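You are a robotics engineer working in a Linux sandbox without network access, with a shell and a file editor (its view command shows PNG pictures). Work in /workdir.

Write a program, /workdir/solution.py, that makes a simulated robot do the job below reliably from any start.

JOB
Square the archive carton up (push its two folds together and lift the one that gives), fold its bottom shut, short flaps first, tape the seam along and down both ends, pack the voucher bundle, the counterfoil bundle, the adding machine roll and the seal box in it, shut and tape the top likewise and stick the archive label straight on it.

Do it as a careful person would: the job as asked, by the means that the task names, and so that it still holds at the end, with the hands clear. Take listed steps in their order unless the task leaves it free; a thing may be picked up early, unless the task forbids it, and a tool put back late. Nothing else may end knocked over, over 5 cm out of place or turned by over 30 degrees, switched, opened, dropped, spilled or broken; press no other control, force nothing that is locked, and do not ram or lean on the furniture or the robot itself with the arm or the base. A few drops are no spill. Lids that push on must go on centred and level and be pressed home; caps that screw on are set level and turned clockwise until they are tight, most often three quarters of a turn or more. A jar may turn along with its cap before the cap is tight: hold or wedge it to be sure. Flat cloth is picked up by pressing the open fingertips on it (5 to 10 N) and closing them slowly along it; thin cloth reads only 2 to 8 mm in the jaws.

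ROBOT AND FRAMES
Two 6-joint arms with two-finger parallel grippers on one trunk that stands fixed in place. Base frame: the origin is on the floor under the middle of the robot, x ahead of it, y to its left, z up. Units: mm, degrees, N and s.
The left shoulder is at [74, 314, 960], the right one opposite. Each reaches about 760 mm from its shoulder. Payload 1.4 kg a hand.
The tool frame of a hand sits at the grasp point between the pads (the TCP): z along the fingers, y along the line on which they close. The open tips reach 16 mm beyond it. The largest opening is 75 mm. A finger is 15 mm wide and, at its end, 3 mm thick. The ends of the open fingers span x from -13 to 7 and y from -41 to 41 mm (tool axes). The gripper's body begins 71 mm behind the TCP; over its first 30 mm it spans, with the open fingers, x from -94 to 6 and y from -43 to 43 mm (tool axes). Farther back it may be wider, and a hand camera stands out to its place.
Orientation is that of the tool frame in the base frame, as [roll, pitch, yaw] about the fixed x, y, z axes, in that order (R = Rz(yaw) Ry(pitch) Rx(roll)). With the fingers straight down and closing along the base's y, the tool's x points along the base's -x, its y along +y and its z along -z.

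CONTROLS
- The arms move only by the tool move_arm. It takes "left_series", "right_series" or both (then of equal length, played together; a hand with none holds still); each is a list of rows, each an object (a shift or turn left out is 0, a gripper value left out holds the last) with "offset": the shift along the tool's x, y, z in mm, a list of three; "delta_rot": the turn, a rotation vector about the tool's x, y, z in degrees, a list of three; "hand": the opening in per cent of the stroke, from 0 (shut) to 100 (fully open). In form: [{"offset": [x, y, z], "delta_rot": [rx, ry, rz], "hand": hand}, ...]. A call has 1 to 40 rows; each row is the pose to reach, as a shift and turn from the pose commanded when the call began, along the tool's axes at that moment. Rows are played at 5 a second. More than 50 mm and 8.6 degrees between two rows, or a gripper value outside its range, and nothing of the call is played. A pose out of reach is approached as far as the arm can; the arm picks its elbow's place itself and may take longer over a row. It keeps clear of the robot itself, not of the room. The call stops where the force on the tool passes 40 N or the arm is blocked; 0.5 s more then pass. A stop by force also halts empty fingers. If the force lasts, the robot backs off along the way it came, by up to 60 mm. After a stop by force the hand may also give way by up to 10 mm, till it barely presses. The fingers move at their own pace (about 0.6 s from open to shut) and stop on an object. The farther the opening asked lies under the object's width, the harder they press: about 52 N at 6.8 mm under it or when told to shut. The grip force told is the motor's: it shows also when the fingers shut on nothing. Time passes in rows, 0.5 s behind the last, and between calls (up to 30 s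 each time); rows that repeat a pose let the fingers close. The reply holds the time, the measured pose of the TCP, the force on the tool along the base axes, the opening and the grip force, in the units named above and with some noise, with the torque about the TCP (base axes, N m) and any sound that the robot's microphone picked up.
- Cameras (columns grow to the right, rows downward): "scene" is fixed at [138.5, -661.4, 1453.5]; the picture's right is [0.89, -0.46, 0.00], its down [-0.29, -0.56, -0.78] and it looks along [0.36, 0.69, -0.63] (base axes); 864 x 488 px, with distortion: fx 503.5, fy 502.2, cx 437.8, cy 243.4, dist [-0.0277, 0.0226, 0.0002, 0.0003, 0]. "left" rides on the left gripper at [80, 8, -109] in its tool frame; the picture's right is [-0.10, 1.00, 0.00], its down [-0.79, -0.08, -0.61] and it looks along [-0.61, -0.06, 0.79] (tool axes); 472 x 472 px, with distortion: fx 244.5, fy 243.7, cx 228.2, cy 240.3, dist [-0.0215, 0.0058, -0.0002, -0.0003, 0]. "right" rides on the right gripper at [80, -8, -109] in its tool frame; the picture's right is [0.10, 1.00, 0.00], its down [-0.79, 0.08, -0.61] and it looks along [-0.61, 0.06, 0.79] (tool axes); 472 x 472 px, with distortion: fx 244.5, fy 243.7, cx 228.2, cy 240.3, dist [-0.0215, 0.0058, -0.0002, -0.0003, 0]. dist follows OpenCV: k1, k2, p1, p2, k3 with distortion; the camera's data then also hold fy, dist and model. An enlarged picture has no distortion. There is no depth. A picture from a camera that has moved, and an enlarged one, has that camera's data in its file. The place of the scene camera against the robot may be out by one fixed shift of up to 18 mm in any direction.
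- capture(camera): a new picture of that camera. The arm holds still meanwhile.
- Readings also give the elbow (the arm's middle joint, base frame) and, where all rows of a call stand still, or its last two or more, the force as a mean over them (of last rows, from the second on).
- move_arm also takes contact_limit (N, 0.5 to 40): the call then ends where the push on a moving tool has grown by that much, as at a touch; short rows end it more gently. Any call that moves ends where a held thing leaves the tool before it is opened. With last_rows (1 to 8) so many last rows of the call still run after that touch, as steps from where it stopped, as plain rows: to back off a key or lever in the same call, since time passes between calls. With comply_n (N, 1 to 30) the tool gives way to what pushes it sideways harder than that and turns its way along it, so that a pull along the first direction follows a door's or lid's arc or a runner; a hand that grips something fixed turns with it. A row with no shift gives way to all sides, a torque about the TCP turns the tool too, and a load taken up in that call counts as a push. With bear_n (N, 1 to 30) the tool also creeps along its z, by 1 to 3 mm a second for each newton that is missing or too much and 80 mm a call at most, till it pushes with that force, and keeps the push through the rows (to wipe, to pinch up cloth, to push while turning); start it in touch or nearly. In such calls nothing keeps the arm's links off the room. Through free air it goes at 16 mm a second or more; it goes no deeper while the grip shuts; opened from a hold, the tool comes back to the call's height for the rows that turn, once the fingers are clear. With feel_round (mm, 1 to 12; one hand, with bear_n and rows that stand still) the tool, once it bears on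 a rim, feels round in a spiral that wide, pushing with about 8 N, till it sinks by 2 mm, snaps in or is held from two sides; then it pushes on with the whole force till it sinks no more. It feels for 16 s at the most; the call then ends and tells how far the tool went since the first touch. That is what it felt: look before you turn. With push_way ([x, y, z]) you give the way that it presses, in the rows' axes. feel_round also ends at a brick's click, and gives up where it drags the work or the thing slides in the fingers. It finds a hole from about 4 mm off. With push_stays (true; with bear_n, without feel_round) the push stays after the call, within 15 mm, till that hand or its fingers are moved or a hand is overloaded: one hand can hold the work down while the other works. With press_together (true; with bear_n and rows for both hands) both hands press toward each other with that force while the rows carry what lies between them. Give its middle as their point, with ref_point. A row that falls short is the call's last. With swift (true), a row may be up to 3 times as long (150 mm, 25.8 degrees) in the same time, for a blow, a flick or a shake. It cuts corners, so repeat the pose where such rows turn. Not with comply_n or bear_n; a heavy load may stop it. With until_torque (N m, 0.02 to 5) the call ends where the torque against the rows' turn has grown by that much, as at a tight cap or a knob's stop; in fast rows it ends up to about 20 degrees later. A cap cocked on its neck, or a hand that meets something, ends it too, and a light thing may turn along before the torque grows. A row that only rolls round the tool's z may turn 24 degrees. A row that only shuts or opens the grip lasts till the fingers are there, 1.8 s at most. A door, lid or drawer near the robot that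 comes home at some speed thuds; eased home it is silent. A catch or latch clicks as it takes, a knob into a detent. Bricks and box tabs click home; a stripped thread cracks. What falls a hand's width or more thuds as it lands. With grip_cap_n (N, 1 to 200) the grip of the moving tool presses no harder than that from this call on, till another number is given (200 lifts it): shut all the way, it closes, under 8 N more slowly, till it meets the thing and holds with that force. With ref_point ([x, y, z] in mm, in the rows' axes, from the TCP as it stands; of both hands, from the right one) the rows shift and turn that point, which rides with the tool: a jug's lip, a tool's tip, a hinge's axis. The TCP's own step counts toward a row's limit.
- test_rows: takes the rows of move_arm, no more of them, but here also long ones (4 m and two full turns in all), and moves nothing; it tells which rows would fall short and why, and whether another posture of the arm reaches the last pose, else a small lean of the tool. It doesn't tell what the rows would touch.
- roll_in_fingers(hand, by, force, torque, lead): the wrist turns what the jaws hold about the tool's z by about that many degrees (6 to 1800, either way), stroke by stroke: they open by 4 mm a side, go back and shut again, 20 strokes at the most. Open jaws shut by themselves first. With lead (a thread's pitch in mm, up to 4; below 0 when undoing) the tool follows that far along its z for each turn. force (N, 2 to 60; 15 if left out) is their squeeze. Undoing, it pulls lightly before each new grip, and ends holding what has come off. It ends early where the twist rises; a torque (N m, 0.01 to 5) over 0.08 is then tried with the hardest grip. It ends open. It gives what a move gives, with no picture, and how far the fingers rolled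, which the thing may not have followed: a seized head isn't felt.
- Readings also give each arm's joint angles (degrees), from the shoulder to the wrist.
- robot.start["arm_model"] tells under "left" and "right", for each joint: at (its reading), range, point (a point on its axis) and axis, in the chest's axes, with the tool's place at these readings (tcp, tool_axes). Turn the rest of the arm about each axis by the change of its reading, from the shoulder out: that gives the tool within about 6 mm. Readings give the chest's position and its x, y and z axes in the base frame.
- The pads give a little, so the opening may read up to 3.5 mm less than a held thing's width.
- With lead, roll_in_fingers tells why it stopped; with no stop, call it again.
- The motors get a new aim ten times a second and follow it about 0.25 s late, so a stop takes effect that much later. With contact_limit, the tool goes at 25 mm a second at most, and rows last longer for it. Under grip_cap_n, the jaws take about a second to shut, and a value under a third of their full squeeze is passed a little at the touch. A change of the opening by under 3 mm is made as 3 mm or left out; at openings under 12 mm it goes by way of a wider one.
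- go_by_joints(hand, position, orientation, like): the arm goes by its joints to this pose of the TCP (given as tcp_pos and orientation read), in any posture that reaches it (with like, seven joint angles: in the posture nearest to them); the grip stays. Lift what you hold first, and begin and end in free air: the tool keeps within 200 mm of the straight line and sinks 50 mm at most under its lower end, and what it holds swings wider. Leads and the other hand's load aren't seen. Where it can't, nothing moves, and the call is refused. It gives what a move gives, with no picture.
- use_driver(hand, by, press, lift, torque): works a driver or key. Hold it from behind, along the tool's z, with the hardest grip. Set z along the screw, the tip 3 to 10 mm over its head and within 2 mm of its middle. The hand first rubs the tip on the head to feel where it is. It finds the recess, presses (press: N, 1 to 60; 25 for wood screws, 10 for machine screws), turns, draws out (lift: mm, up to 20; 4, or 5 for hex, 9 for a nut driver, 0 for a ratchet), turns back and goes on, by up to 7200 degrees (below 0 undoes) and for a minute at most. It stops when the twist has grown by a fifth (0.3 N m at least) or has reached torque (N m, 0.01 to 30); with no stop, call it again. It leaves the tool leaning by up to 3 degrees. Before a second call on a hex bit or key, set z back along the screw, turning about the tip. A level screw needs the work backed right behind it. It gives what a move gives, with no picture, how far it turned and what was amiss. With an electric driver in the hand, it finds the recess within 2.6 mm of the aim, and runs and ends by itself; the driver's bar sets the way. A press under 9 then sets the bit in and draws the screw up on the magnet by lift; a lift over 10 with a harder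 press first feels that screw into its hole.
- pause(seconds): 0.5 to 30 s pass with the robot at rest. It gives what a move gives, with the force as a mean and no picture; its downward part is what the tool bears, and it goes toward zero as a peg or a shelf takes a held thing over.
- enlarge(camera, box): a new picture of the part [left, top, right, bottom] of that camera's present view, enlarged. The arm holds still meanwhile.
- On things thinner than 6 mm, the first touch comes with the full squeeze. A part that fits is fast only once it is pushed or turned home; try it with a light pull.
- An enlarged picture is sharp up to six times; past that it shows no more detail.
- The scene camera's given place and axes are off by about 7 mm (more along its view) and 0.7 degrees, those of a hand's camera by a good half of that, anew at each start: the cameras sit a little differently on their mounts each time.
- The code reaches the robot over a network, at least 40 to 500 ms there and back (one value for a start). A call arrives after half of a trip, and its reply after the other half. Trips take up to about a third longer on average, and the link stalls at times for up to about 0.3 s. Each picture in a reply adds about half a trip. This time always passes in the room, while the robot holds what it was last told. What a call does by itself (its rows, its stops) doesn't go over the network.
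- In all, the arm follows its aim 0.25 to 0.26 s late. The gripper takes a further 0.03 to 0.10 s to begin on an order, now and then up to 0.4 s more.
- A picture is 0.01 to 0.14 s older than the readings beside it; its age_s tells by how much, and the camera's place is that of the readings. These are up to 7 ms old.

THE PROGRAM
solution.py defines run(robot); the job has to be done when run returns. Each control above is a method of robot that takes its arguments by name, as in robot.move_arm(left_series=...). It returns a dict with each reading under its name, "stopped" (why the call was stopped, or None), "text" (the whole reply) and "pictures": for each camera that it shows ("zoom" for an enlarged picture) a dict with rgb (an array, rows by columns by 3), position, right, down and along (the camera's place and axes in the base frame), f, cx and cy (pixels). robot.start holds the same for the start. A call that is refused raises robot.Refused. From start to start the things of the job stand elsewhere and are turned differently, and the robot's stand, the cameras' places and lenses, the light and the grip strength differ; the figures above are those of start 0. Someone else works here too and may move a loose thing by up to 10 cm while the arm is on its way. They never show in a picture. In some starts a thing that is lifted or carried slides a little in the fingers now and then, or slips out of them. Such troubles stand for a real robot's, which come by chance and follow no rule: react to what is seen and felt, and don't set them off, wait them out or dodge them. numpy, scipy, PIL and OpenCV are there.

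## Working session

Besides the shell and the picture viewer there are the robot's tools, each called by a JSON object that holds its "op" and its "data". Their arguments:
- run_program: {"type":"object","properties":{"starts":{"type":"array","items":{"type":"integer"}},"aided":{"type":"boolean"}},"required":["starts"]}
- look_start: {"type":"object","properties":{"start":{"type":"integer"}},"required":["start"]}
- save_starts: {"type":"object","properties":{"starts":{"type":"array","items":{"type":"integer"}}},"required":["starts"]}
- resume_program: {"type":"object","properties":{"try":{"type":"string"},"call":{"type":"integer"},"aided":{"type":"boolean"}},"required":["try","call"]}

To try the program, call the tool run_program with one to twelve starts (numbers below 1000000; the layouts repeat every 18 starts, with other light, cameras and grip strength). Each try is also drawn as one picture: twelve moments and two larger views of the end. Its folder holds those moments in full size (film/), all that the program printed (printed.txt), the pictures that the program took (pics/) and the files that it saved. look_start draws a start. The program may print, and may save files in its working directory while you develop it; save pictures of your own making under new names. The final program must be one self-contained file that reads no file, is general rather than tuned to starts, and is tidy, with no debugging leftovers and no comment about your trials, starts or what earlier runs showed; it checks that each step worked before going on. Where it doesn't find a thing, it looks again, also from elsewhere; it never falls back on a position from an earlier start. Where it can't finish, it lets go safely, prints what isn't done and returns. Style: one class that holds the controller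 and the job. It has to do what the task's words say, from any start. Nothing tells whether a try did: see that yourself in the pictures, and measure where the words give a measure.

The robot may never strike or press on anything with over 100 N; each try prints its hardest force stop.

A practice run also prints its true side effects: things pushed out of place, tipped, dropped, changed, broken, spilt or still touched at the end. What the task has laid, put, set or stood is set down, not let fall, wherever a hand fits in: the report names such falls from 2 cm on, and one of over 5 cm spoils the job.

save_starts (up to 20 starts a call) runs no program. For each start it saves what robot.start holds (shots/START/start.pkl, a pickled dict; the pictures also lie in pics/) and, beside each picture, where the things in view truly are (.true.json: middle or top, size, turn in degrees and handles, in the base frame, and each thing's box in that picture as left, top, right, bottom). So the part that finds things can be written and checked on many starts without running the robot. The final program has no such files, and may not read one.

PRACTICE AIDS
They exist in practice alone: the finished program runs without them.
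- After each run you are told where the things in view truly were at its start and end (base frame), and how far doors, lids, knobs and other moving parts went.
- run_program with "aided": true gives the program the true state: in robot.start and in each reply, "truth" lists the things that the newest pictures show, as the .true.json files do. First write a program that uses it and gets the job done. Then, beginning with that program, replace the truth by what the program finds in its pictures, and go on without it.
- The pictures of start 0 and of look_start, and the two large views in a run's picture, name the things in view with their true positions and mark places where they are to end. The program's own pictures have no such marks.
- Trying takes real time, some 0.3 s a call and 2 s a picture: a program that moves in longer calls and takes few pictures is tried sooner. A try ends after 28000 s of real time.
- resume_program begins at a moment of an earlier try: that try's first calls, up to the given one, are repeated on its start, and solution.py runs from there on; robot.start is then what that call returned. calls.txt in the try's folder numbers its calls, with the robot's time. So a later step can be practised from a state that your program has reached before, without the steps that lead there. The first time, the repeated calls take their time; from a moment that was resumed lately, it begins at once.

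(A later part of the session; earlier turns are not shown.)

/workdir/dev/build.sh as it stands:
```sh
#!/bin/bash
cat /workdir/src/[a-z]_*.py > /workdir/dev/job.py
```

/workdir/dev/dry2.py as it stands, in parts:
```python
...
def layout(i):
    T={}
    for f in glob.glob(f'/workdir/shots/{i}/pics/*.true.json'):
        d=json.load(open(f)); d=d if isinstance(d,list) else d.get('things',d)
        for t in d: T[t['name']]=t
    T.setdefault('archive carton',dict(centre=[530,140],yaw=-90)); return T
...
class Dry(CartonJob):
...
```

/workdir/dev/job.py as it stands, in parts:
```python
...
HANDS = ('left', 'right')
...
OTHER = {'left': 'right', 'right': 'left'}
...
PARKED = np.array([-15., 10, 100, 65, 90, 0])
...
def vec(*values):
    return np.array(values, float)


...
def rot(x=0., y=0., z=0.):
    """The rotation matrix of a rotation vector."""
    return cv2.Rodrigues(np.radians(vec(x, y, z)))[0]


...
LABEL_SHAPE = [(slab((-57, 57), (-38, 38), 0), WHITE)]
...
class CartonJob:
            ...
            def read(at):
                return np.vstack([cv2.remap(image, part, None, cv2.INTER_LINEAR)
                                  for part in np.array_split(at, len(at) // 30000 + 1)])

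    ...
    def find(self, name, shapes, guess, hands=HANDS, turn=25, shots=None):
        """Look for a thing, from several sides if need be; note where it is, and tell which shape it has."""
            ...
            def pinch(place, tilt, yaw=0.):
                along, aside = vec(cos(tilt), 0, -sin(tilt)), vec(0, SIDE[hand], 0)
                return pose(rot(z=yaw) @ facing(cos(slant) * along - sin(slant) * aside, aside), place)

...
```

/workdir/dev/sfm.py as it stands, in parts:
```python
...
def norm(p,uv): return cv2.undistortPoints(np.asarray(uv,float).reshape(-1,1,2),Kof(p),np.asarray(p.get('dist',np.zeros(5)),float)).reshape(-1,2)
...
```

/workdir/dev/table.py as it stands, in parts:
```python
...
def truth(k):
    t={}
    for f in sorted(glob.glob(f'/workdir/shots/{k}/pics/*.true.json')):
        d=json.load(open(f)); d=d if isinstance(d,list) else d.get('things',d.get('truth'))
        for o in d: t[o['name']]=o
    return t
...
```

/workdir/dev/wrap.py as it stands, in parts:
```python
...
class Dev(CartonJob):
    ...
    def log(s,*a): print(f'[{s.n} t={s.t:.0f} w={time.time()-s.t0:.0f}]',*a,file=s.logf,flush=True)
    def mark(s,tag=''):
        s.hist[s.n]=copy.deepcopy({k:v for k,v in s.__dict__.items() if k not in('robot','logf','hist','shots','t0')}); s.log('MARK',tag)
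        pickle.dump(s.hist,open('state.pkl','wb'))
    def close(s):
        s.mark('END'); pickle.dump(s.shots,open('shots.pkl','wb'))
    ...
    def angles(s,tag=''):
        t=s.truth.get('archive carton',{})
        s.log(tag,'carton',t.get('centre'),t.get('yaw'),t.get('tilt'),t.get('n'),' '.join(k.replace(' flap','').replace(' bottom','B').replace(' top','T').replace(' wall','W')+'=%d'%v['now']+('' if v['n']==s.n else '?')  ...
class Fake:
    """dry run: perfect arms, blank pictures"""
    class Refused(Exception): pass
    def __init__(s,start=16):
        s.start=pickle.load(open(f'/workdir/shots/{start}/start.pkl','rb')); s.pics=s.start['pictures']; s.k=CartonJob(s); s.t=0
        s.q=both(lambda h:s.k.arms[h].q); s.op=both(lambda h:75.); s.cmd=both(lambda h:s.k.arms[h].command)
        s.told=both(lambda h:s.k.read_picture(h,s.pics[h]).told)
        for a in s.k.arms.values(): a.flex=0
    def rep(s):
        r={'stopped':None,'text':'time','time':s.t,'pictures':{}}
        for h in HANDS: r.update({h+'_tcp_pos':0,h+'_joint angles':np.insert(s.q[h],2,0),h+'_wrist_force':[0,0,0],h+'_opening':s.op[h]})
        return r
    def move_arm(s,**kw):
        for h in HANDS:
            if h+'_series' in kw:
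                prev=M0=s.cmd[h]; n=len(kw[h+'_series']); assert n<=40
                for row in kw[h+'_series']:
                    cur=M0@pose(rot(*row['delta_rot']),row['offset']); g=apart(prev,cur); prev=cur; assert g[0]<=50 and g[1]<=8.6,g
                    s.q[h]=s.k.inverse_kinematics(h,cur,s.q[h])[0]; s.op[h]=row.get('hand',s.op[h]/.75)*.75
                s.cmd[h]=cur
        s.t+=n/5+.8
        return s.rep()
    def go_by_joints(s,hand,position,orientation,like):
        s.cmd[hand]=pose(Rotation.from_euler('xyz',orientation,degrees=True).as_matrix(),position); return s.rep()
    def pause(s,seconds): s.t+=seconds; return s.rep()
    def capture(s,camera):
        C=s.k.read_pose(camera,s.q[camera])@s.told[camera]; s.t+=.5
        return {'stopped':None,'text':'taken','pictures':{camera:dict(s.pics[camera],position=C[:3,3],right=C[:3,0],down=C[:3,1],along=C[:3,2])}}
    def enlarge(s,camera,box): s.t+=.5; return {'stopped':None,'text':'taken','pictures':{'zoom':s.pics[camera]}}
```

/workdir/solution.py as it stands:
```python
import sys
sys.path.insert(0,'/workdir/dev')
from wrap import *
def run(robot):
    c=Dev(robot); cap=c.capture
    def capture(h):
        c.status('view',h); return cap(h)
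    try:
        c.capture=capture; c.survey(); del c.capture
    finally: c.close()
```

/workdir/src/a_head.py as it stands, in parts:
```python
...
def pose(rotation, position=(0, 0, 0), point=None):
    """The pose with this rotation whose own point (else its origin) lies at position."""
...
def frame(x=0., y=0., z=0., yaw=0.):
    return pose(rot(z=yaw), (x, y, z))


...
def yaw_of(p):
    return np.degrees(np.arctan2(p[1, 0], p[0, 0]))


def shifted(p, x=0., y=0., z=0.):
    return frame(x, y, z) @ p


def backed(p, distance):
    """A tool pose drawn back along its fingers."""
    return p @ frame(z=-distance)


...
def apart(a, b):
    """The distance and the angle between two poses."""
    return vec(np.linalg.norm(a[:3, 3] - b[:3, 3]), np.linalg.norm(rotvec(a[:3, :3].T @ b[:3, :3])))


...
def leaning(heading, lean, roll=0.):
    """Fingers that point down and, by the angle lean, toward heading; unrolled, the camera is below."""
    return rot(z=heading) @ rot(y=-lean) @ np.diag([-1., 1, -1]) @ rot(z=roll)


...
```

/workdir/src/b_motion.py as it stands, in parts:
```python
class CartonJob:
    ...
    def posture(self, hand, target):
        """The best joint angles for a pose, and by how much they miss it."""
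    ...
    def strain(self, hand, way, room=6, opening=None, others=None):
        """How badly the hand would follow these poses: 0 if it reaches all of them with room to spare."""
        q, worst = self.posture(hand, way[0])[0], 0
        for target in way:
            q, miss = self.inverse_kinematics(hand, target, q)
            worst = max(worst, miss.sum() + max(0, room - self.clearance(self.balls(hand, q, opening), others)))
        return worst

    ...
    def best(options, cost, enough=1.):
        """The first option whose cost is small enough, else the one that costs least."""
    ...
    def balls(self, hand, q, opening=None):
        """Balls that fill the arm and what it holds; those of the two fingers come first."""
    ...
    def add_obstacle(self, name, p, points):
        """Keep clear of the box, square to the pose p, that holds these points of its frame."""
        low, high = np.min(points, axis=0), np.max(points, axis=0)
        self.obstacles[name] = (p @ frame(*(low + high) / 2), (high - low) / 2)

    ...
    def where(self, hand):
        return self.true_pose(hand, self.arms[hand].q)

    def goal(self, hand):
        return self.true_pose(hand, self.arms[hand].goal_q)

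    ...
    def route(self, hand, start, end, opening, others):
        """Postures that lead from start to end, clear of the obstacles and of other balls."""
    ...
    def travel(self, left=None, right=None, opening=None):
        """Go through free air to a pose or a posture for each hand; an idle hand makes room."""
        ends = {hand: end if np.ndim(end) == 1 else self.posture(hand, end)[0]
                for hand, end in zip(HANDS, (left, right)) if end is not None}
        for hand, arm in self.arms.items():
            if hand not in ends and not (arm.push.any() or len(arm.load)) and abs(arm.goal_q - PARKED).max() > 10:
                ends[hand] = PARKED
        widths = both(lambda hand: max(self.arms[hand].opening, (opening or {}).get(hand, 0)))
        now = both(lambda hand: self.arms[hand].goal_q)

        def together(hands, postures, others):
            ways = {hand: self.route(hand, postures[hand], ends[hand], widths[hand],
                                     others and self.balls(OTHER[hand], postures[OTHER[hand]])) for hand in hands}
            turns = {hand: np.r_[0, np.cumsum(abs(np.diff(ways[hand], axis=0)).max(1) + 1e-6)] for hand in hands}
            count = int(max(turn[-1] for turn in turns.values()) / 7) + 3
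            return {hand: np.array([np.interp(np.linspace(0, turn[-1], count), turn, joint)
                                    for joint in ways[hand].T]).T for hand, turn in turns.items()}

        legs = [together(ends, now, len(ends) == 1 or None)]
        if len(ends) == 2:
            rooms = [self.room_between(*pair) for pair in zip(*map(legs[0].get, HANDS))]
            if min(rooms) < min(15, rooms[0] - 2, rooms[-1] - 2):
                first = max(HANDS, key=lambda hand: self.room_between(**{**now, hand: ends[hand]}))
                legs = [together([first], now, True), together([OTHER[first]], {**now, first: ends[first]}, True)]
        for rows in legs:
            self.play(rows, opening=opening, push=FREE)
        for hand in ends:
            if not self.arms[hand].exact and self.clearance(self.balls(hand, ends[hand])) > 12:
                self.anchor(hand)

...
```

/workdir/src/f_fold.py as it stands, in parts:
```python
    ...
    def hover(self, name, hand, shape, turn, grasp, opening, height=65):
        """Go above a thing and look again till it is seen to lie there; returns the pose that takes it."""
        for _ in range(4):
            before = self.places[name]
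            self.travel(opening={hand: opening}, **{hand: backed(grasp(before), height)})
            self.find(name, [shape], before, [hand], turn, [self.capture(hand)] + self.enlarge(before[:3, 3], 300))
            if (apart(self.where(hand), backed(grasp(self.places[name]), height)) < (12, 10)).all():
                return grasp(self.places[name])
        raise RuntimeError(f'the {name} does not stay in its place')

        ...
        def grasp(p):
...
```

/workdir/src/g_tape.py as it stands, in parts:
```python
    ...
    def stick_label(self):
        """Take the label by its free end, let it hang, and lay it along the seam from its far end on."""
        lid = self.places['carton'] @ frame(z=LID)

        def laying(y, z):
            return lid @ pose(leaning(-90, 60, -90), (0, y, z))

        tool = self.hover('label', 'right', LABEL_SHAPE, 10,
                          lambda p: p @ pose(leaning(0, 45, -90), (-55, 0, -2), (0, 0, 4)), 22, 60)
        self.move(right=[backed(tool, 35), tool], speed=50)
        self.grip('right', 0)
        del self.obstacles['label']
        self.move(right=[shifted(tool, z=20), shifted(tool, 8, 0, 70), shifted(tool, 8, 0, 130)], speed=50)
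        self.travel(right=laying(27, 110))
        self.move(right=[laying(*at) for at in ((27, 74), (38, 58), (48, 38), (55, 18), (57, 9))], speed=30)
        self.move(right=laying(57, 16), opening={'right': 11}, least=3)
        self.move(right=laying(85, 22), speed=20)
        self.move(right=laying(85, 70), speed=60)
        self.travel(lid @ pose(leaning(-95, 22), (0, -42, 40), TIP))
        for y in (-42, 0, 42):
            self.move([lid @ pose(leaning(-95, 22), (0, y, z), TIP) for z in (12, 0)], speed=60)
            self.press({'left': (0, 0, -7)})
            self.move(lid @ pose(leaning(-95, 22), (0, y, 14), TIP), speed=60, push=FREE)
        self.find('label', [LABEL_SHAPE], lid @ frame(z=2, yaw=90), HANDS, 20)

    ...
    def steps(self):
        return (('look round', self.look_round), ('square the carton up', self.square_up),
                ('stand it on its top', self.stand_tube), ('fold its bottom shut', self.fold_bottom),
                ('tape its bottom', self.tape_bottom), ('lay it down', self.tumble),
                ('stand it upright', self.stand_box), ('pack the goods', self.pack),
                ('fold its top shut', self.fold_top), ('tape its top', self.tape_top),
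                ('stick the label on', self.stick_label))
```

```bash
cd /tmp/dry; cat > /tmp/dbg2.py <<'E'
import sys; sys.argv=['x']
sys.path.insert(0,'/workdir/dev')
exec(open('/workdir/dev/dry2.py').read())
c=Dry(16); print(c.arms['right'].limits)
c.add_obstacle('deck', frame(), ((-150, -500, 600), (150, 500, 890)))
for i in range(18):
    T=layout(i); L=frame(*T['archive label']['centre'][:2],840,T['archive label']['yaw']+90)
    out=[]
    for hd,lean in((0,45),(0,35),(0,55),(25,45),(-25,45)):
        g=L@pose(leaning(hd,lean,-90),(-55,0,-2),(0,0,4))
        out.append('%3.0f/%3.0f'%(c.strain('right',[backed(g,30),g,shifted(g,8,0,130)]),c.strain('right',[g])))
    print(i,L[:2,3],round(yaw_of(L)),out,c.posture('right',L@pose(leaning(0,45,-90),(-55,0,-2),(0,0,4)))[0])
E
OMP_NUM_THREADS=1 python3 /tmp/dbg2.py; ls /workdir/runs/072*; cat /workdir/runs/072*/solution.py
```

```text
[[-148.  -88.    2.  -88.    2. -118.]
 [ 173.  118.  175.   88.  178.  118.]]
0 [ 403. -369.] 0 ['  0/  0', '  0/  0', ' 10/  8', ' 15/ 11', '  0/  0'] [ -8.5  -9.5 169.3 -24.5  84.  -96.1]
1 [ 397. -451.] 4 ['  8/  5', '  7/  5', ' 11/  3', ' 35/ 31', '  0/  0'] [ -34.5   -2.9  162.5  -19.5   66.2 -115. ]
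2 [ 442. -396.] 0 ['  0/  0', '  0/  0', '  0/  0', ' 16/ 13', '  0/  0'] [ -14.2    1.1  160.   -25.2   80.  -100.1]
3 [ 358. -317.] 0 ['  6/  6', '  0/  0', ' 17/ 16', '  7/  7', '  0/  0'] [ 12.5 -25.1 172.   -5.8  99.  -79.3]
4 [ 463. -250.] 0 ['  0/  0', '  0/  0', '  0/  0', '  0/  0', '  0/  0'] [ 22.4   7.5 152.2 -22.4 105.6 -73.7]
5 [ 402. -422.] 2 ['  0/  0', '  0/  0', '  4/  1', ' 27/ 24', '  0/  0'] [ -27.    -5.5  165.   -20.7   69.9 -111.4]
6 [ 413. -300.] 0 ['  0/  0', '  0/  0', '  7/  3', '  0/  0', '  0/  0'] [ 13.9  -5.9 166.4 -24.7  99.8 -80.1]
7 [ 405. -364.] 2 ['  0/  0', '  0/  0', ' 10/  7', ' 16/ 13', '  0/  0'] [ -8.9  -9.3 169.1 -24.3  82.3 -97.7]
8 [ 398. -497.] 3 [' 13/ 10', ' 13/ 11', ' 11/  8', ' 43/ 36', '  0/  0'] [ -41.3    2.9  157.2  -20.2   64.6 -115. ]
9 [ 413. -350.] 0 ['  0/  0', '  0/  0', '  9/  6', ' 10/  7', '  0/  0'] [ -2.   -7.1 167.7 -25.6  88.6 -91.4]
10 [ 394. -400.] 0 ['  0/  0', '  0/  0', '  9/  7', ' 22/ 18', '  0/  0'] [ -19.5  -10.   169.2  -22.5   76.3 -104.1]
11 [ 395. -375.] 0 ['  0/  0', '  0/  0', ' 11/  9', ' 17/ 13', '  0/  0'] [-11.  -11.6 170.6 -23.5  82.2 -97.9]
12 [ 413. -400.] 0 ['  0/  0', '  0/  0', '  6/  2', ' 20/ 16', '  0/  0'] [ -17.5   -5.1  165.6  -24.1   77.7 -102.6]
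13 [ 359. -476.] -2 ['  9/  6', '  8/  6', ' 11/  6', ' 37/ 33', '  0/  0'] [ -41.6   -8.5  167.1  -18.5   66.4 -115. ]
14 [ 346. -442.] 0 ['  9/  5', '  7/  4', ' 14/ 11', ' 71/ 35', '  2/  1'] [ -37.8  -18.1  172.   -14.    67.1 -115. ]
15 [ 443. -292.] -1 ['  0/  0', '  0/  0', '  0/  0', '  0/  0', '  0/  0'] [ 14.8   1.6 159.4 -24.9 101.1 -78.7]
16 [ 413. -400.] 0 ['  0/  0', '  0/  0', '  6/  2', ' 20/ 16', '  0/  0'] [ -17.5   -5.1  165.6  -24.1   77.7 -102.6]
17 [ 402. -287.] 1 ['  0/  0', '  0/  0', '  8/  5', '  0/  0', '  0/  0'] [ 18.   -8.2 168.1 -23.6 101.9 -77.8]
calls.txt
film
film.png
log.txt
pics
printed.txt
s269_right.png
s271_scene.png
s273_right.png
s275_scene.png
s277_scene.png
s279_scene.png
s281_scene.png
s283_scene.png
s285_scene.png
s287_scene.png
s289_scene.png
shots.pkl
solution.py
state.pkl
import sys
sys.path.insert(0,'/workdir/dev')
from steps import *
RES=('069_start16',266)
def run(robot):
    c=Ctl(robot,RES)
    try:
        C=V(411,-8,0); K=frame(C,59,844.5); h='right'
        c.box('carton',C+V(0,0,797),(156,230,95),59); c.box('leaflet',(760,-100,850),(100,400,200))
        def lab(t):
            L=c.truth['archive label']; c.log(t,at(inv(K),L['centre']),L['yaw'],L['tilt'],L['foot_top_z'],L['n'],'tcp',at(inv(K),c.pos[h][:3,3]),c.force[h])
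        G=tp(ori(0,45,-90),(358,-400,838),(0,0,4))
        c.go(left=tip((330,330,1000),(.4,0,-1)),right=local(G,(0,0,-35)),hand={'right':30}); c.move(right=G,speed=50); c.shot('right'); lab('at')
        c.grip('right',0); c.status('pinched','right'); c.zoom(V(400,-400,850),110); lab('pinched')
        c.move(right=[shift(G,(0,0,20)),shift(G,(8,0,70)),shift(G,(8,0,130))],speed=50); c.status('up','right'); c.shot('right'); lab('up')
        P=lambda s,z,el=30:K@tp(ori(-90,90-el,-90),(0,s,z),(0,0,0))
        c.go(right=P(27,110)); c.zoom(C+V(0,0,860),150); lab('over')
        for s,z in ((27,74),(38,58),(48,38),(55,18),(57,9)):
            c.move(right=P(s,z),speed=30); c.zoom(C+V(0,0,860),130); lab((s,z))
        c.move(right=P(57,16),hand={h:15},least=3); c.zoom(C+V(0,0,860),130); lab('open')
        c.move(right=P(85,22),speed=20); c.zoom(C+V(0,0,860),130); lab('back')
        c.move(right=P(110,70),speed=60); c.zoom(C+V(0,0,860),130); lab('off')
    finally: c.close()
```

```bash
cd /workdir; python3 - <<'E'
p='src/g_tape.py'; s=open(p).read()
old=s[s.index("        def laying(y, z):"):s.index("        self.move(right=[backed(tool, 35), tool], speed=50)")]
new='''        def pinch(p, swing):
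            return p @ pose(leaning(0, 45, -90) @ rot(y=swing), (-55, 0, -2), (0, 0, 4))

        def laying(y, z):
            return lid @ pose(leaning(-90, 60, -90), (0, y, z)) @ pose(rot(y=swing), (0, 0, 4), (0, 0, 4))

        swing = self.best((0, 8, -8, 16, -16, 24, -24), lambda swing: self.strain(
            'right', [backed(pinch(self.places['label'], swing), back) for back in (35, 0)], -99))
        tool = self.hover('label', 'right', LABEL_SHAPE, 10, lambda p: pinch(p, swing), 22, 50)
'''
s=s.replace(old,new)
s=s.replace('''                ('stick the label on', self.stick_label))
''','''                ('stick the label on', self.stick_label))

    def run(self):
        steps = self.steps()
        for i, (name, step) in enumerate(steps):
            try:
                step()
            except (RuntimeError, self.robot.Refused) as trouble:
                print(f'Could not {name}: {trouble}. Not done:', ', '.join(name for name, _ in steps[i:]))
                break
        self.travel(PARKED, PARKED)
''')
open(p,'w').write(s)
p='src/f_fold.py'; s=open(p).read()
s=s.replace('''            if (apart(self.where(hand), backed(grasp(self.places[name]), height)) < (12, 10)).all():''','''            if (apart(grasp(before), grasp(self.places[name])) < (12, 10)).all():''')
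open(p,'w').write(s)
p='src/b_motion.py'; s=open(p).read()
s=s.replace('''        def together(hands, postures, others):
            ways = {hand: self.route(hand, postures[hand], ends[hand], widths[hand],
                                     others and self.balls(OTHER[hand], postures[OTHER[hand]])) for hand in hands}
''','''        def leg(hands, postures):
            still = self.balls(OTHER[hands[0]], postures[OTHER[hands[0]]]) if len(hands) == 1 else None
            ways = {hand: self.route(hand, postures[hand], ends[hand], widths[hand], still) for hand in hands}
''')
s=s.replace("legs = [together(ends, now, len(ends) == 1 or None)]","legs = [leg(list(ends), now)]")
s=s.replace("legs = [together([first], now, True), together([OTHER[first]], {**now, first: ends[first]}, True)]","legs = [leg([first], now), leg([OTHER[first]], {**now, first: ends[first]})]")
open(p,'w').write(s)

p='dev/wrap.py'; s=open(p).read()
s=s.replace('''class Fake:''','''    def find(s,name,shapes,guess,*a,**k):
        i=super().find(name,shapes,guess,*a,**k); p=s.places[name]
        t=s.truth.get({'carton':'archive carton','label':'archive label','gun':'red tape gun'}.get(name,name))
        if t:
            c=vec(*t['centre']); y=t['yaw']; 
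            if name=='carton' and 790<c[2]: c=min((c+rot(z=y+k*90)@vec(76,0,0) for k in (1,3)),key=lambda v:np.linalg.norm((v-p[:3,3])[:2]))
            if name=='gun': p=p@frame(-134,57)
            s.log('FOUND',name,i,p[:3,3],round(yaw_of(p),1),'err',(p[:3,3]-c)[:2],round((yaw_of(p)-y+45)%90-45,1),'age',s.n-t['n'])
        if name=='carton': s.angles()
        return i
    def search(s,shots,shapes,guess,turn):
        r=super().search(shots,shapes,guess,turn); s.log('score %.2f'%r[0],r[1],'from guess',apart(r[2],guess)); return r
    def move(s,*a,**k):
        f=sys._getframe(1)
        while f.f_code.co_name in('press','approach','roll','fold'): f=f.f_back
        try: super().move(*a,**k)
        finally:
            hs=[h for i,h in enumerate(HANDS) if k.get(h) is not None or len(a)>i and a[i] is not None]
            s.log(f'{f.f_code.co_name}:{f.f_lineno}',*[f"{h[0]} p{s.where(h)[:3,3].round()} lag{(s.goal(h)[:3,3]-s.where(h)[:3,3]).round()} F{s.arms[h].force.round()} o{s.arms[h].opening:.0f}" for h in hs])
            if f.f_code.co_name not in('lay_tape','pack_good','take_gun','put_gun_back'): s.angles('   ')
    def go(s,first=None,last=None):
        steps=s.steps(); names=[f.__name__ for _,f in steps]; done=[]
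        try:
            for n,f in steps[names.index(first) if first else 0:names.index(last)+1 if last else None]:
                s.mark(f.__name__); f(); done.append(f.__name__)
            s.travel(PARKED,PARKED)
        except Exception as e:
            s.log('FAIL',traceback.format_exc()); print('FAIL in',f.__name__,repr(e)[:150])
        finally: s.close()
class Fake:''')
open(p,'w').write(s)
E
cat > solution.py <<'E'
import sys
sys.path.insert(0,'/workdir/dev')
from wrap import *
def run(robot):
    Dev(robot).go(None,'fold_bottom')
E
bash dev/build.sh; cd /tmp/dry; OMP_NUM_THREADS=1 python3 /workdir/dev/dry2.py 8 13 14 3
```

```text
8 t 600 cpu 28 flat [ 480. -104.] work [440. -57.] push_folds r hits tape -2 | lay_tape r hits carton 18 | put_gun_back r hits desk 14 | put_gun_back r hits tape 26 | pack_good turn l 16 | pack_good l hits desk 5 | pack_good l hits goods 3 | pack_good l hits carton 85 | stick_label turn r 17
13 t 580 cpu 12 flat [480. -84.] work [440. -40.] lay_tape r hits carton 18 | put_gun_back r hits desk 14 | put_gun_back r hits tape 26 | pack_good turn l 14 | pack_good l hits desk 4 | pack_good l hits goods 3 | pack_good l hits carton 85
14 t 592 cpu 28 flat [479. -59.] work [440. -43.] push_folds r hits tape 2 | lay_tape r hits carton 18 | put_gun_back r hits desk 14 | put_gun_back r hits tape 26 | pack_good turn l 15 | pack_good l hits desk 4 | pack_good l hits goods 3 | pack_good l hits carton 85
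3 t 612 cpu 27 flat [459.  68.] work [440. -30.] push_folds r hits tape 1 | lay_tape r hits carton 18 | put_gun_back r hits desk 14 | put_gun_back r hits tape 26 | pack_good turn l 13 | pack_good l hits desk 3 | pack_good l hits goods 3 | pack_good l hits carton 85 | stick_label turn r 13
```

```bash
cd /workdir; sed -i "s/go(None,'fold_bottom')/go()/" solution.py
```

```text
(no output)
```

{"op": "run_program", "data": {"starts": [16,1], "aided": true}}

```text
start 16: the program ran to its end; ended at 198 s after 95 calls; force stops 0; side effects: none; picture: runs/075_start16/film.png
truly, at the start (base frame, mm): archive carton middle [480.0, -10.0, 752.0], turned -90.0 degrees; voucher bundle middle [394.0, 282.0, 776.0], turned -99.0 degrees; archive carton inside top [440.0, -10.0, 828.0], turned -90.0 degrees; counterfoil bundle middle [590.0, 251.0, 774.0], turned -99.0 degrees; adding machine roll middle [499.0, 310.0, 781.0], turned -99.0 degrees; seal box middle [485.0, 223.0, 777.0], turned -99.0 degrees; archive label middle [413.0, -400.0, 837.0], turned -90.0 degrees; label feeder middle [439.0, -400.0, 799.0], turned -90.0 degrees; tape board middle [495.0, -470.0, 764.0], turned -90.0 degrees; red tape gun middle [559.0, -472.0, 791.0], turned -90.0 degrees; archive carton right bottom flap middle [400.0, -195.0, 754.0], turned to -0.0 degrees (shut 90.0, open 0.0); archive carton back bottom flap middle [396.0, -160.0, 761.0], turned to 0.0 degrees (shut 90.0, open 0.0); goods board middle [495.0, 266.0, 764.0], turned -99.0 degrees; archive carton back wall middle [480.0, -160.0, 761.0], turned to 178.0 degrees (shut 90.0, open 0.0)
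truly, at the end (base frame, mm): archive carton middle [467.0, 57.0, 752.0], turned -98.0 degrees; voucher bundle middle [394.0, 282.0, 776.0], turned -99.0 degrees; archive carton inside top [427.0, 62.0, 828.0], turned -98.0 degrees; counterfoil bundle middle [590.0, 251.0, 774.0], turned -99.0 degrees; adding machine roll middle [499.0, 310.0, 781.0], turned -99.0 degrees; seal box middle [485.0, 223.0, 777.0], turned -99.0 degrees; archive label middle [413.0, -400.0, 837.0], turned -90.0 degrees; archive carton left bottom flap middle [392.0, 103.0, 759.0], turned to -1.1 degrees (shut 90.0, open 0.0); archive carton back bottom flap middle [363.0, -80.0, 761.0], turned to 0.0 degrees (shut 90.0, open 0.0); archive carton back wall middle [446.0, -92.0, 761.0], turned to 178.0 degrees (shut 90.0, open 0.0); archive carton front bottom flap middle [384.0, 69.0, 752.0], turned to 0.9 degrees (shut 90.0, open 0.0); archive carton left wall middle [472.0, 92.0, 758.0], turned to 2.0 degrees (shut 90.0, open 0.0); goods board middle [495.0, 266.0, 764.0], turned -99.0 degrees; label feeder middle [439.0, -400.0, 799.0], turned -90.0 degrees; archive carton back top flap middle [529.0, -103.0, 761.0], turned to -0.0 degrees (shut 90.0, open 0.0); archive carton left top flap middle [551.0, 80.0, 759.0], turned to -0.5 degrees (shut 90.0, open 0.0)
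truly, parts that move: archive carton right bottom flap turns from 90 (shut) to 0 (open) degrees: -0 at the start, -0 to -0 on the way, -0 at the end; archive carton back bottom flap turns from 90 (shut) to 0 (open) degrees: 0 at the start, 0 to 0 on the way, 0 at the end; archive carton back wall turns from 90 (shut) to 0 (open) degrees: 178 at the start, 177.8 to 178 on the way, 178 at the end; archive carton left bottom flap turns from 90 (shut) to 0 (open) degrees: 0 at the start, -1.1 to 0 on the way, -1.1 at the end; archive carton front bottom flap turns from 90 (shut) to 0 (open) degrees: 0 at the start, 0 to 0.9 on the way, 0.9 at the end; archive carton left wall turns from 90 (shut) to 0 (open) degrees: 2 at the start, 2 to 2.2 on the way, 2 at the end; archive carton back top flap turns from 90 (shut) to 0 (open) degrees: 0 at the start, 0 to 0 on the way, -0 at the end; archive carton right wall turns from 90 (shut) to 0 (open) degrees: 2 at the start, 2 to 2 on the way, 2 at the end
FAIL in square_up RuntimeError('the carton is not to be seen')

start 1: the program ran to its end; ended at 170 s after 95 calls; force stops 0; side effects: none; picture: runs/075_start1/film.png
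truly, at the start (base frame, mm): archive carton middle [472.0, -55.0, 752.0], turned -85.0 degrees; voucher bundle middle [394.0, 182.0, 776.0], turned -87.0 degrees; archive carton inside top [432.0, -59.0, 828.0], turned -85.0 degrees; counterfoil bundle middle [592.0, 191.0, 774.0], turned -87.0 degrees; adding machine roll middle [491.0, 230.0, 781.0], turned -87.0 degrees; seal box middle [495.0, 143.0, 777.0], turned -87.0 degrees; archive label middle [397.0, -451.0, 837.0], turned -86.0 degrees; archive carton back bottom flap middle [400.0, -212.0, 761.0], turned to 0.0 degrees (shut 90.0, open 0.0); archive carton front bottom flap middle [388.0, -62.0, 752.0], turned to 0.0 degrees (shut 90.0, open 0.0); archive carton left bottom flap middle [389.0, -27.0, 758.0], turned to 0.0 degrees (shut 90.0, open 0.0); archive carton right bottom flap middle [407.0, -246.0, 754.0], turned to -0.0 degrees (shut 90.0, open 0.0); archive carton back wall middle [484.0, -205.0, 761.0], turned to 178.0 degrees (shut 90.0, open 0.0); archive carton left wall middle [469.0, -20.0, 758.0], turned to 2.0 degrees (shut 90.0, open 0.0); archive carton right wall middle [486.0, -240.0, 754.0], turned to 2.0 degrees (shut 90.0, open 0.0); archive carton back top flap middle [567.0, -198.0, 761.0], turned to 0.0 degrees (shut 90.0, open 0.0); archive carton front top flap middle [555.0, -49.0, 752.0], turned to 0.0 degrees (shut 90.0, open 0.0)
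truly, at the end (base frame, mm): archive carton middle [482.0, -50.0, 752.0], turned -90.0 degrees; voucher bundle middle [394.0, 182.0, 776.0], turned -87.0 degrees; archive carton inside top [442.0, -50.0, 828.0], turned -90.0 degrees; counterfoil bundle middle [592.0, 191.0, 774.0], turned -87.0 degrees; adding machine roll middle [491.0, 230.0, 781.0], turned -87.0 degrees; seal box middle [495.0, 143.0, 777.0], turned -87.0 degrees; archive label middle [397.0, -451.0, 837.0], turned -86.0 degrees; archive carton back bottom flap middle [398.0, -200.0, 761.0], turned to 0.1 degrees (shut 90.0, open 0.0); archive carton right bottom flap middle [402.0, -235.0, 754.0], turned to -0.0 degrees (shut 90.0, open 0.0); archive carton back wall middle [482.0, -200.0, 761.0], turned to 178.0 degrees (shut 90.0, open 0.0); archive carton right wall middle [482.0, -235.0, 754.0], turned to 2.0 degrees (shut 90.0, open 0.0); goods board middle [496.0, 187.0, 764.0], turned -87.0 degrees; archive carton left bottom flap middle [402.0, -15.0, 758.0], turned to 0.0 degrees (shut 90.0, open 0.0); label feeder middle [423.0, -450.0, 799.0], turned -86.0 degrees; archive carton left wall middle [481.0, -15.0, 758.0], turned to 2.0 degrees (shut 90.0, open 0.0); archive carton front bottom flap middle [398.0, -50.0, 752.0], turned to 0.0 degrees (shut 90.0, open 0.0)
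truly, parts that move: archive carton back bottom flap turns from 90 (shut) to 0 (open) degrees: 0 at the start, 0 to 0.1 on the way, 0.1 at the end; archive carton front bottom flap turns from 90 (shut) to 0 (open) degrees: 0 at the start, 0 to 0 on the way, 0 at the end; archive carton left bottom flap turns from 90 (shut) to 0 (open) degrees: 0 at the start, 0 to 0 on the way, 0 at the end; archive carton right bottom flap turns from 90 (shut) to 0 (open) degrees: -0 at the start, -0 to -0 on the way, -0 at the end; archive carton back wall turns from 90 (shut) to 0 (open) degrees: 178 at the start, 178 to 178 on the way, 178 at the end; archive carton left wall turns from 90 (shut) to 0 (open) degrees: 2 at the start, 2 to 2 on the way, 2 at the end; archive carton right wall turns from 90 (shut) to 0 (open) degrees: 2 at the start, 2 to 2 on the way, 2 at the end; archive carton back top flap turns from 90 (shut) to 0 (open) degrees: 0 at the start, 0 to 0.1 on the way, 0.1 at the end
FAIL in square_up RuntimeError('the carton is not to be seen')
```

```bash
cd /workdir; cut -c1-220 runs/075_start16/log.txt | grep -v "^\[.*\]     carton" | head -70; echo; cut -c1-220 runs/075_start1/log.txt | grep -v "^\[.*\]     carton"| sed -n 15,60p
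```

```text
[0 t=0 w=0] MARK look_round
[30 t=51 w=66] score 0.89 0 from guess [0. 0.]
[30 t=51 w=66] FOUND label 0 [ 406.3 -398.5  840. ] 0.7 err [-6.7  1.5] 0.7 age 0
[30 t=51 w=71] score 0.53 0 from guess [2.4 0.4]
[30 t=51 w=71] FOUND gun 0 [ 560.3 -477.7  791. ] -89.8 err [ 1.3 -5.7] 0.2 age 3
[30 t=51 w=77] score 0.67 0 from guess [0.4 0. ]
[30 t=51 w=77] FOUND voucher bundle 0 [384.5 282.  762. ] 80.7 err [-9.5 -0. ] -0.3 age 0
[30 t=51 w=85] score 0.64 0 from guess [0.4 0. ]
[30 t=51 w=85] FOUND counterfoil bundle 0 [578.2 252.1 762. ] -98.9 err [-11.8   1.1] 0.1 age 0
[30 t=51 w=92] score 0.73 0 from guess [0. 0.]
[30 t=51 w=92] FOUND adding machine roll 0 [489.5 311.4 762. ] 0.0 err [-9.5  1.4] 9.0 age 0
[30 t=51 w=106] score 0.57 0 from guess [0. 0.]
[30 t=51 w=106] FOUND seal box 0 [474.7 223.8 762. ] -6.1 err [-10.3   0.8] 2.9 age 0
[30 t=51 w=113] score 0.68 0 from guess [51.5  0.5]
[30 t=51 w=113] FOUND carton 0 [467.7  -9.9 750. ] 0.5 err [-12.3   0.1] 0.5 age 0
[30 t=51 w=113]  carton [480.0, -10.0, 752.0] -90.0 0 30 backB=0 backT=0 backW=178 frontB=0? leftB=0 leftT=0? leftW=2 rightB=0 rightT=0? rightW=2?
[30 t=51 w=113] MARK square_up
[34 t=85 w=138] score 0.64 0 from guess [1.9 0.6]
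[34 t=85 w=138] FOUND carton 0 [469.6  -9.9 750. ] -0.1 err [-10.4   0.1] -0.1 age 0
[34 t=85 w=138]  carton [480.0, -10.0, 752.0] -90.0 0 34 backB=0 backT=0? backW=178 frontB=0 leftB=0 leftT=0 leftW=2 rightB=0? rightT=0 rightW=2?
[36 t=92 w=142] slide_flat:947 l p[467.  52. 777.] lag[-1.  0. -4.] F[-0.  1.  2.] o0 r p[ 466. -213.  779.] lag[-1.  0. -4.] F[-1. -0.  2.] o0
[37 t=94 w=144] slide_flat:948 l p[465.  52. 775.] lag[ 0.  0. -2.] F[ 0. -1. 10.] o0 r p[ 466. -212.  778.] lag[-1.  0. -3.] F[-0.  0. 10.] o0
[38 t=95 w=146] slide_flat:950 l p[468.  55. 774.] lag[ 8. -4. -2.] F[-3.  1.  9.] o0 r p[ 468. -214.  778.] lag[ 8. -0. -3.] F[-4. -0.  9.] o0
[39 t=97 w=148] slide_flat:952 l p[474.  51. 777.] lag[ 2. -1. -4.] F[-1.  2.  2.] o0 r p[ 471. -213.  779.] lag[ 5. -1. -4.] F[-2.  1.  3.] o0
[40 t=98 w=149] slide_flat:953 l p[475.  51. 820.] lag[ 1. -0.  2.] F[-1.  0.  0.] o0 r p[ 474. -214.  822.] lag[ 1. -0.  3.] F[ 1.  0. -1.] o0
[44 t=101 w=155] score 0.64 0 from guess [10.6  0.9]
[44 t=101 w=155] FOUND carton 0 [469.5 -10.6 750. ] 0.9 err [-10.5  -0.6] -0.1 age 3
[44 t=101 w=155]  carton [480.0, -10.0, 752.0] -89.0 0 41 backB=0 backT=0? backW=178 frontB=0 frontT=0 leftB=0 leftT=0 leftW=2 rightB=0? rightT=0 rightW=2?
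[46 t=108 w=159] slide_flat:947 l p[465.  51. 777.] lag[-1.  1. -5.] F[1. 0. 1.] o0 r p[ 469. -212.  779.] lag[-1. -1. -4.] F[1. 0. 3.] o0
[47 t=110 w=161] slide_flat:948 l p[464.  51. 775.] lag[ 0.  0. -3.] F[-1.  1.  8.] o0 r p[ 469. -213.  778.] lag[-1.  0. -3.] F[-2. -1.  8.] o0
[48 t=111 w=163] slide_flat:950 l p[466.  52. 774.] lag[10. -2. -2.] F[-5.  1. 10.] o0 r p[ 470. -215.  778.] lag[ 6.  0. -3.] F[-4.  0. 10.] o0
[49 t=113 w=165] slide_flat:952 l p[468.  52. 777.] lag[ 8. -1. -5.] F[-2.  1.  2.] o0 r p[ 473. -212.  779.] lag[ 3. -2. -4.] F[-2. -1.  3.] o0
[50 t=114 w=166] slide_flat:953 l p[473.  50. 820.] lag[2. 0. 2.] F[ 0.  0. -0.] o0 r p[ 476. -213.  823.] lag[ 0. -2.  2.] F[ 0. -0. -0.] o0
[54 t=117 w=172] score 0.64 0 from guess [9.5 0.9]
[54 t=117 w=172] FOUND carton 0 [470.6 -10.6 750. ] 0.9 err [-9.4 -0.6] -0.1 age 13
[54 t=117 w=172]  carton [480.0, -10.0, 752.0] -89.0 0 41 backB=0 backT=0 backW=178 frontB=0 frontT=0? leftB=0 leftT=0 leftW=2 rightB=0? rightT=0 rightW=2?
[56 t=124 w=176] slide_flat:947 l p[467.  53. 777.] lag[-2. -1. -4.] F[ 0. -0.  0.] o0 r p[ 472. -213.  779.] lag[-2.  0. -4.] F[1. 0. 2.] o0
[57 t=126 w=178] slide_flat:948 l p[466.  52. 775.] lag[-1. -1. -3.] F[ 1. -0. 10.] o0 r p[ 471. -212.  778.] lag[-2. -1. -3.] F[-3. -0.  8.] o0
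[58 t=128 w=179] slide_flat:950 l p[468.  54. 775.] lag[ 8. -4. -2.] F[-4.  2.  9.] o0 r p[ 472. -214.  778.] lag[ 4. -0. -3.] F[-2. -1.  9.] o0
[59 t=129 w=181] slide_flat:952 l p[471.  52. 777.] lag[ 5. -1. -4.] F[ 1. -2.  2.] o0 r p[ 475. -214.  779.] lag[ 1. -1. -4.] F[-3.  0.  2.] o0
[60 t=130 w=183] slide_flat:953 l p[475.  50. 819.] lag[1. 0. 3.] F[-2.  0. -1.] o0 r p[ 475. -214.  823.] lag[ 1. -0.  2.] F[ 1.  0. -0.] o0
[64 t=133 w=189] score 0.64 0 from guess [7.5 0.3]
[64 t=133 w=189] FOUND carton 0 [472.5 -11.7 750. ] 0.3 err [-7.5 -1.7] -0.7 age 23
[64 t=133 w=189]  carton [480.0, -10.0, 752.0] -89.0 0 41 backB=0 backT=0 backW=178 frontB=0 frontT=0? leftB=0 leftT=0 leftW=2 rightB=0? rightT=0 rightW=2?
[66 t=142 w=194] push_folds:973 l p[474. 120. 768.] lag[-1.  0. -3.] F[-1. -0.  0.] o0 r p[ 474. -293.  767.] lag[-1. -1. -3.] F[ 1.  0. -0.] o0
[67 t=144 w=196] push_folds:974 l p[472. 103. 768.] lag[ 1.  6. -3.] F[-0.  4.  1.] o0 r p[ 472. -274.  766.] lag[ 1. -7. -2.] F[-0. -3.  1.] o0
[68 t=147 w=199] push_folds:976 r p[ 471. -272.  796.] lag[ 2. -4.  3.] F[ 2. -4. -1.] o0
[69 t=150 w=203] push_folds:977 l p[473.  96. 770.] lag[ 1. 13. -5.] F[ 3. 22.  0.] o0 r p[ 470. -265.  798.] lag[  3. -11.   1.] F[  2. -24.   1.] o0
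[70 t=151 w=205] push_folds:981 l p[473. 104. 768.] lag[ 0.  4. -3.] F[-2.  9.  3.] o0 r p[ 467. -263.  813.] lag[6. 0. 9.] F[  0. -12.   1.] o0
[71 t=153 w=208] push_folds:981 l p[475. 113. 767.] lag[-1. -5. -2.] F[1. 7. 4.] o0 r p[ 467. -250.  846.] lag[5. 7. 7.] F[ -2. -10.   2.] o0
[72 t=156 w=212] push_folds:981 l p[475. 118. 766.] lag[-2. -9. -1.] F[0. 6. 2.] o0 r p[ 451. -235.  887.] lag[22. 44. 10.] F[ -2. -14.   4.] o0
[73 t=158 w=216] push_folds:981 l p[478. 129. 766.] lag[ -5. -21.  -1.] F[1. 7. 4.] o0 r p[ 428. -215.  882.] lag[46. 69. 26.] F[ -3. -18.   6.] o0
[74 t=160 w=219] move_arm  ['heard: thud']
[74 t=160 w=219] push_folds:983 l p[475. 283. 966.] lag[-3. -1. -1.] F[-4. -1. -2.] o0
[75 t=162 w=220] push_folds:985 r p[ 448. -104.  856.] lag[ 27. -10.  51.] F[ 0. -0. -0.] o0
[76 t=163 w=221] push_folds:985 r p[459. -75. 865.] lag[16. -0. 29.] F[-0. -0. -1.] o0
[77 t=166 w=222] push_folds:985 r p[461. -41. 842.] lag[13.  3. 24.] F[1. 1. 1.] o0
[79 t=176 w=229] push_folds:988 r p[ 474. -170.  936.] lag[-0. -0.  2.] F[-3. -2. -2.] o0
[83 t=178 w=235] score 0.34 0 from guess [28.  10.7]
[87 t=184 w=242] score 0.36 0 from guess [16.3  6.2]
[91 t=191 w=250] score 0.39 0 from guess [89.7 10.6]
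[95 t=196 w=257] score 0.35 0 from guess [30.8 12.5]
[95 t=196 w=257] FAIL Traceback (most recent call last):
  File "/workdir/dev/wrap.py", line 62, in go
    s.mark(f.__name__); f(); done.append(f.__name__)
                        ~^^
  File "/workdir/dev/job.py", line 996, in square_up
    self.find_carton([lying(tube_shape())], shifted(self.places['carton'], z=LYING - DESK))
    ~~~~~~~~~~~~~~~~^^^^^^^^^^^^^^^^^^^^^^^^^^^^^^^^^^^^^^^^^^^^^^^^^^^^^^^^^^^^^^^^^^^^^^^
  File "/workdir/dev/job.py", line 932, in find_carton

[30 t=41 w=109] FOUND carton 0 [461.8 -53.2 750. ] 4.8 err [-10.2   1.8] -0.2 age 0
[30 t=41 w=109]  carton [472.0, -55.0, 752.0] -85.0 0 30 backB=0 backT=0 backW=178 frontB=0 frontT=0? leftB=0? leftW=2? rightB=0 rightT=0 rightW=2
[30 t=41 w=109] MARK square_up
[34 t=74 w=134] score 0.60 0 from guess [2.4 0.3]
[34 t=74 w=134] FOUND carton 0 [463.1 -51.2 750. ] 4.4 err [-8.9  3.8] -0.6 age 0
[34 t=74 w=134]  carton [472.0, -55.0, 752.0] -85.0 0 34 backB=0 backT=0? backW=178 frontB=0 frontT=0? leftB=0 leftW=2 rightB=0 rightT=0? rightW=2
[36 t=80 w=138] slide_flat:947 l p[456.  12. 777.] lag[-2. -1. -5.] F[-0.  0.  1.] o0 r p[ 475. -254.  778.] lag[-0.  0. -3.] F[0. 0. 2.] o0
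[37 t=82 w=140] slide_flat:948 l p[455.  12. 775.] lag[-1. -1. -2.] F[-3.  1.  8.] o0 r p[ 474. -254.  777.] lag[ 0.  0. -2.] F[ 0.  0. 11.] o0
[38 t=83 w=142] slide_flat:950 l p[462.  11. 774.] lag[ 14. -10.  -2.] F[-4.  3. 11.] o0 r p[ 474. -258.  777.] lag[ 2. -6. -2.] F[-1.  2. 10.] o0
[39 t=84 w=143] slide_flat:952 l p[471.   3. 777.] lag[ 5. -3. -5.] F[-2.  0.  2.] o0 r p[ 475. -259.  779.] lag[ 1. -6. -4.] F[2. 0. 2.] o0
[40 t=86 w=144] slide_flat:953 l p[475.   1. 819.] lag[ 1. -1.  3.] F[-0.  1. -1.] o0 r p[ 474. -261.  822.] lag[ 2. -3.  3.] F[ 0. -0. -2.] o0
[44 t=88 w=150] score 0.60 0 from guess [15.5  2.8]
[44 t=88 w=150] FOUND carton 0 [468.7 -51.3 750. ] 2.8 err [-7.3  5.7] -0.2 age 3
[44 t=88 w=150]  carton [476.0, -57.0, 752.0] -87.0 0 41 backB=0 backT=0? backW=178 frontB=0 frontT=0? leftB=0 leftT=0 leftW=2 rightB=0 rightT=0? rightW=2
[46 t=94 w=154] slide_flat:947 l p[463.  10. 778.] lag[-2.  1. -5.] F[ 0. -0.  2.] o0 r p[ 476. -254.  779.] lag[-1.  0. -3.] F[-3. -1.  2.] o0
[47 t=96 w=155] slide_flat:948 l p[462.  11. 775.] lag[-1.  0. -3.] F[ 1. -2.  7.] o0 r p[ 476. -254.  778.] lag[-2.  1. -3.] F[-1. -0.  9.] o0
[48 t=97 w=157] slide_flat:950 l p[465.   9. 775.] lag[11. -8. -2.] F[-3.  2.  9.] o0 r p[ 475. -258.  777.] lag[ 1. -7. -2.] F[ 0.  3. 10.] o0
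[49 t=98 w=158] slide_flat:952 l p[474.   4. 777.] lag[ 2. -4. -5.] F[-1.  0.  0.] o0 r p[ 477. -260.  779.] lag[-1. -4. -4.] F[0. 0. 0.] o0
[50 t=99 w=160] slide_flat:953 l p[476.   0. 819.] lag[0. 0. 3.] F[ 3. -1. -1.] o0 r p[ 474. -262.  824.] lag[ 2. -2.  1.] F[-1.  0. -1.] o0
[54 t=102 w=165] score 0.60 0 from guess [11.7  2.2]
[54 t=102 w=165] FOUND carton 0 [471.  -54.3 750. ] 2.2 err [-5.   2.7] -0.8 age 13
[54 t=102 w=165]  carton [476.0, -57.0, 752.0] -87.0 0 41 backB=0 backT=0? backW=178 frontB=0 frontT=0? leftB=0 leftT=0 leftW=2 rightB=0 rightT=0? rightW=2
[56 t=108 w=169] slide_flat:947 l p[466.   7. 777.] lag[-1.  1. -5.] F[-1.  1.  1.] o0 r p[ 477. -256.  779.] lag[-2. -0. -3.] F[-1.  0.  2.] o0
[57 t=109 w=170] slide_flat:948 l p[465.   6. 775.] lag[-0.  1. -2.] F[1. 0. 8.] o0 r p[ 476. -256.  777.] lag[-1. -0. -2.] F[ 1. -0.  8.] o0
[58 t=110 w=172] slide_flat:950 l p[467.   7. 774.] lag[ 8. -6. -2.] F[-4.  2.  9.] o0 r p[ 476. -260.  778.] lag[-0. -5. -2.] F[-2.  1.  8.] o0
[59 t=112 w=173] slide_flat:952 l p[470.   5. 776.] lag[ 6. -5. -4.] F[-3.  2.  2.] o0 r p[ 476. -259.  779.] lag[-1. -5. -4.] F[0. 2. 1.] o0
[60 t=113 w=174] slide_flat:953 l p[475.   2. 819.] lag[ 1. -1.  3.] F[-1.  1. -0.] o0 r p[ 475. -263.  822.] lag[ 1. -1.  4.] F[ 0. -1. -0.] o0
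[64 t=115 w=180] score 0.60 0 from guess [9.5 1.3]
[64 t=115 w=180] FOUND carton 0 [473.2 -55.1 750. ] 1.3 err [-2.8  1.9] -1.7 age 23
[64 t=115 w=180]  carton [476.0, -57.0, 752.0] -87.0 0 41 backB=0 backT=0? backW=178 frontB=0 frontT=0? leftB=0 leftT=0 leftW=2 rightB=0 rightT=0? rightW=2
[66 t=122 w=184] push_folds:973 l p[474.  76. 768.] lag[-2.  1. -3.] F[ 1. -0.  0.] o0 r p[ 482. -337.  766.] lag[-2. -0. -2.] F[ 0. -0.  0.] o0
[67 t=124 w=186] push_folds:974 l p[471.  54. 771.] lag[ 1. 11. -6.] F[0. 3. 1.] o0 r p[ 482. -322.  766.] lag[-3. -3. -2.] F[ 1. -5.  2.] o0
[68 t=126 w=189] push_folds:976 r p[ 478. -319.  797.] lag[1. 0. 3.] F[-0. -5. -2.] o0
[69 t=129 w=191] push_folds:977 l p[450. -45. 824.] lag[ 22. 110. -59.] F[ 0. -0. -0.] o0 r p[ 457. -189.  808.] lag[  22. -130.   -9.] F[1. 0. 0.] o0
[70 t=130 w=192] push_folds:981 l p[469.  24. 784.] lag[  3.  41. -19.] F[ 1.  0. -0.] o0 r p[ 463. -232.  812.] lag[ 15. -74.  10.] F[ 0.  0. -0.] o0
[71 t=132 w=193] push_folds:981 l p[470.  39. 775.] lag[  2.  26. -10.] F[-1. -1. -1.] o0 r p[ 467. -240.  841.] lag[ 10. -46.  12.] F[ 3. -0.  0.] o0
[72 t=135 w=196] push_folds:981 l p[471.  44. 773.] lag[ 1. 21. -8.] F[-0. -0.  2.] o0 r p[ 457. -201.  865.] lag[ 20. -33.  33.] F[3. 0. 0.] o0
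[73 t=137 w=198] push_folds:981 l p[471.  48. 773.] lag[ 1. 17. -8.] F[ 0. -2.  2.] o0 r p[ 442. -168.  855.] lag[ 35. -21.  53.] F[-2. -0. -0.] o0
[74 t=139 w=200] push_folds:983 l p[467. 238. 965.] lag[ 1.  1. -0.] F[ 1. -0. -0.] o0
[75 t=140 w=201] push_folds:985 r p[ 444. -151.  856.] lag[33. -6. 50.] F[-1. -0.  1.] o0
[76 t=141 w=201] push_folds:985 r p[ 460. -121.  867.] lag[16.  2. 27.] F[ 2.  0. -0.] o0
[77 t=143 w=203] push_folds:985 r p[461. -86. 844.] lag[14.  5. 23.] F[ 2.  2. -1.] o0
[79 t=152 w=208] push_folds:988 r p[ 477. -214.  936.] lag[0. 0. 3.] F[ 0. -1. -1.] o0
[83 t=155 w=214] score 0.33 0 from guess [15.4  1.2]
[87 t=160 w=221] score 0.34 0 from guess [10.9  4.6]
[91 t=165 w=228] score 0.36 0 from guess [75.1  2.2]
```

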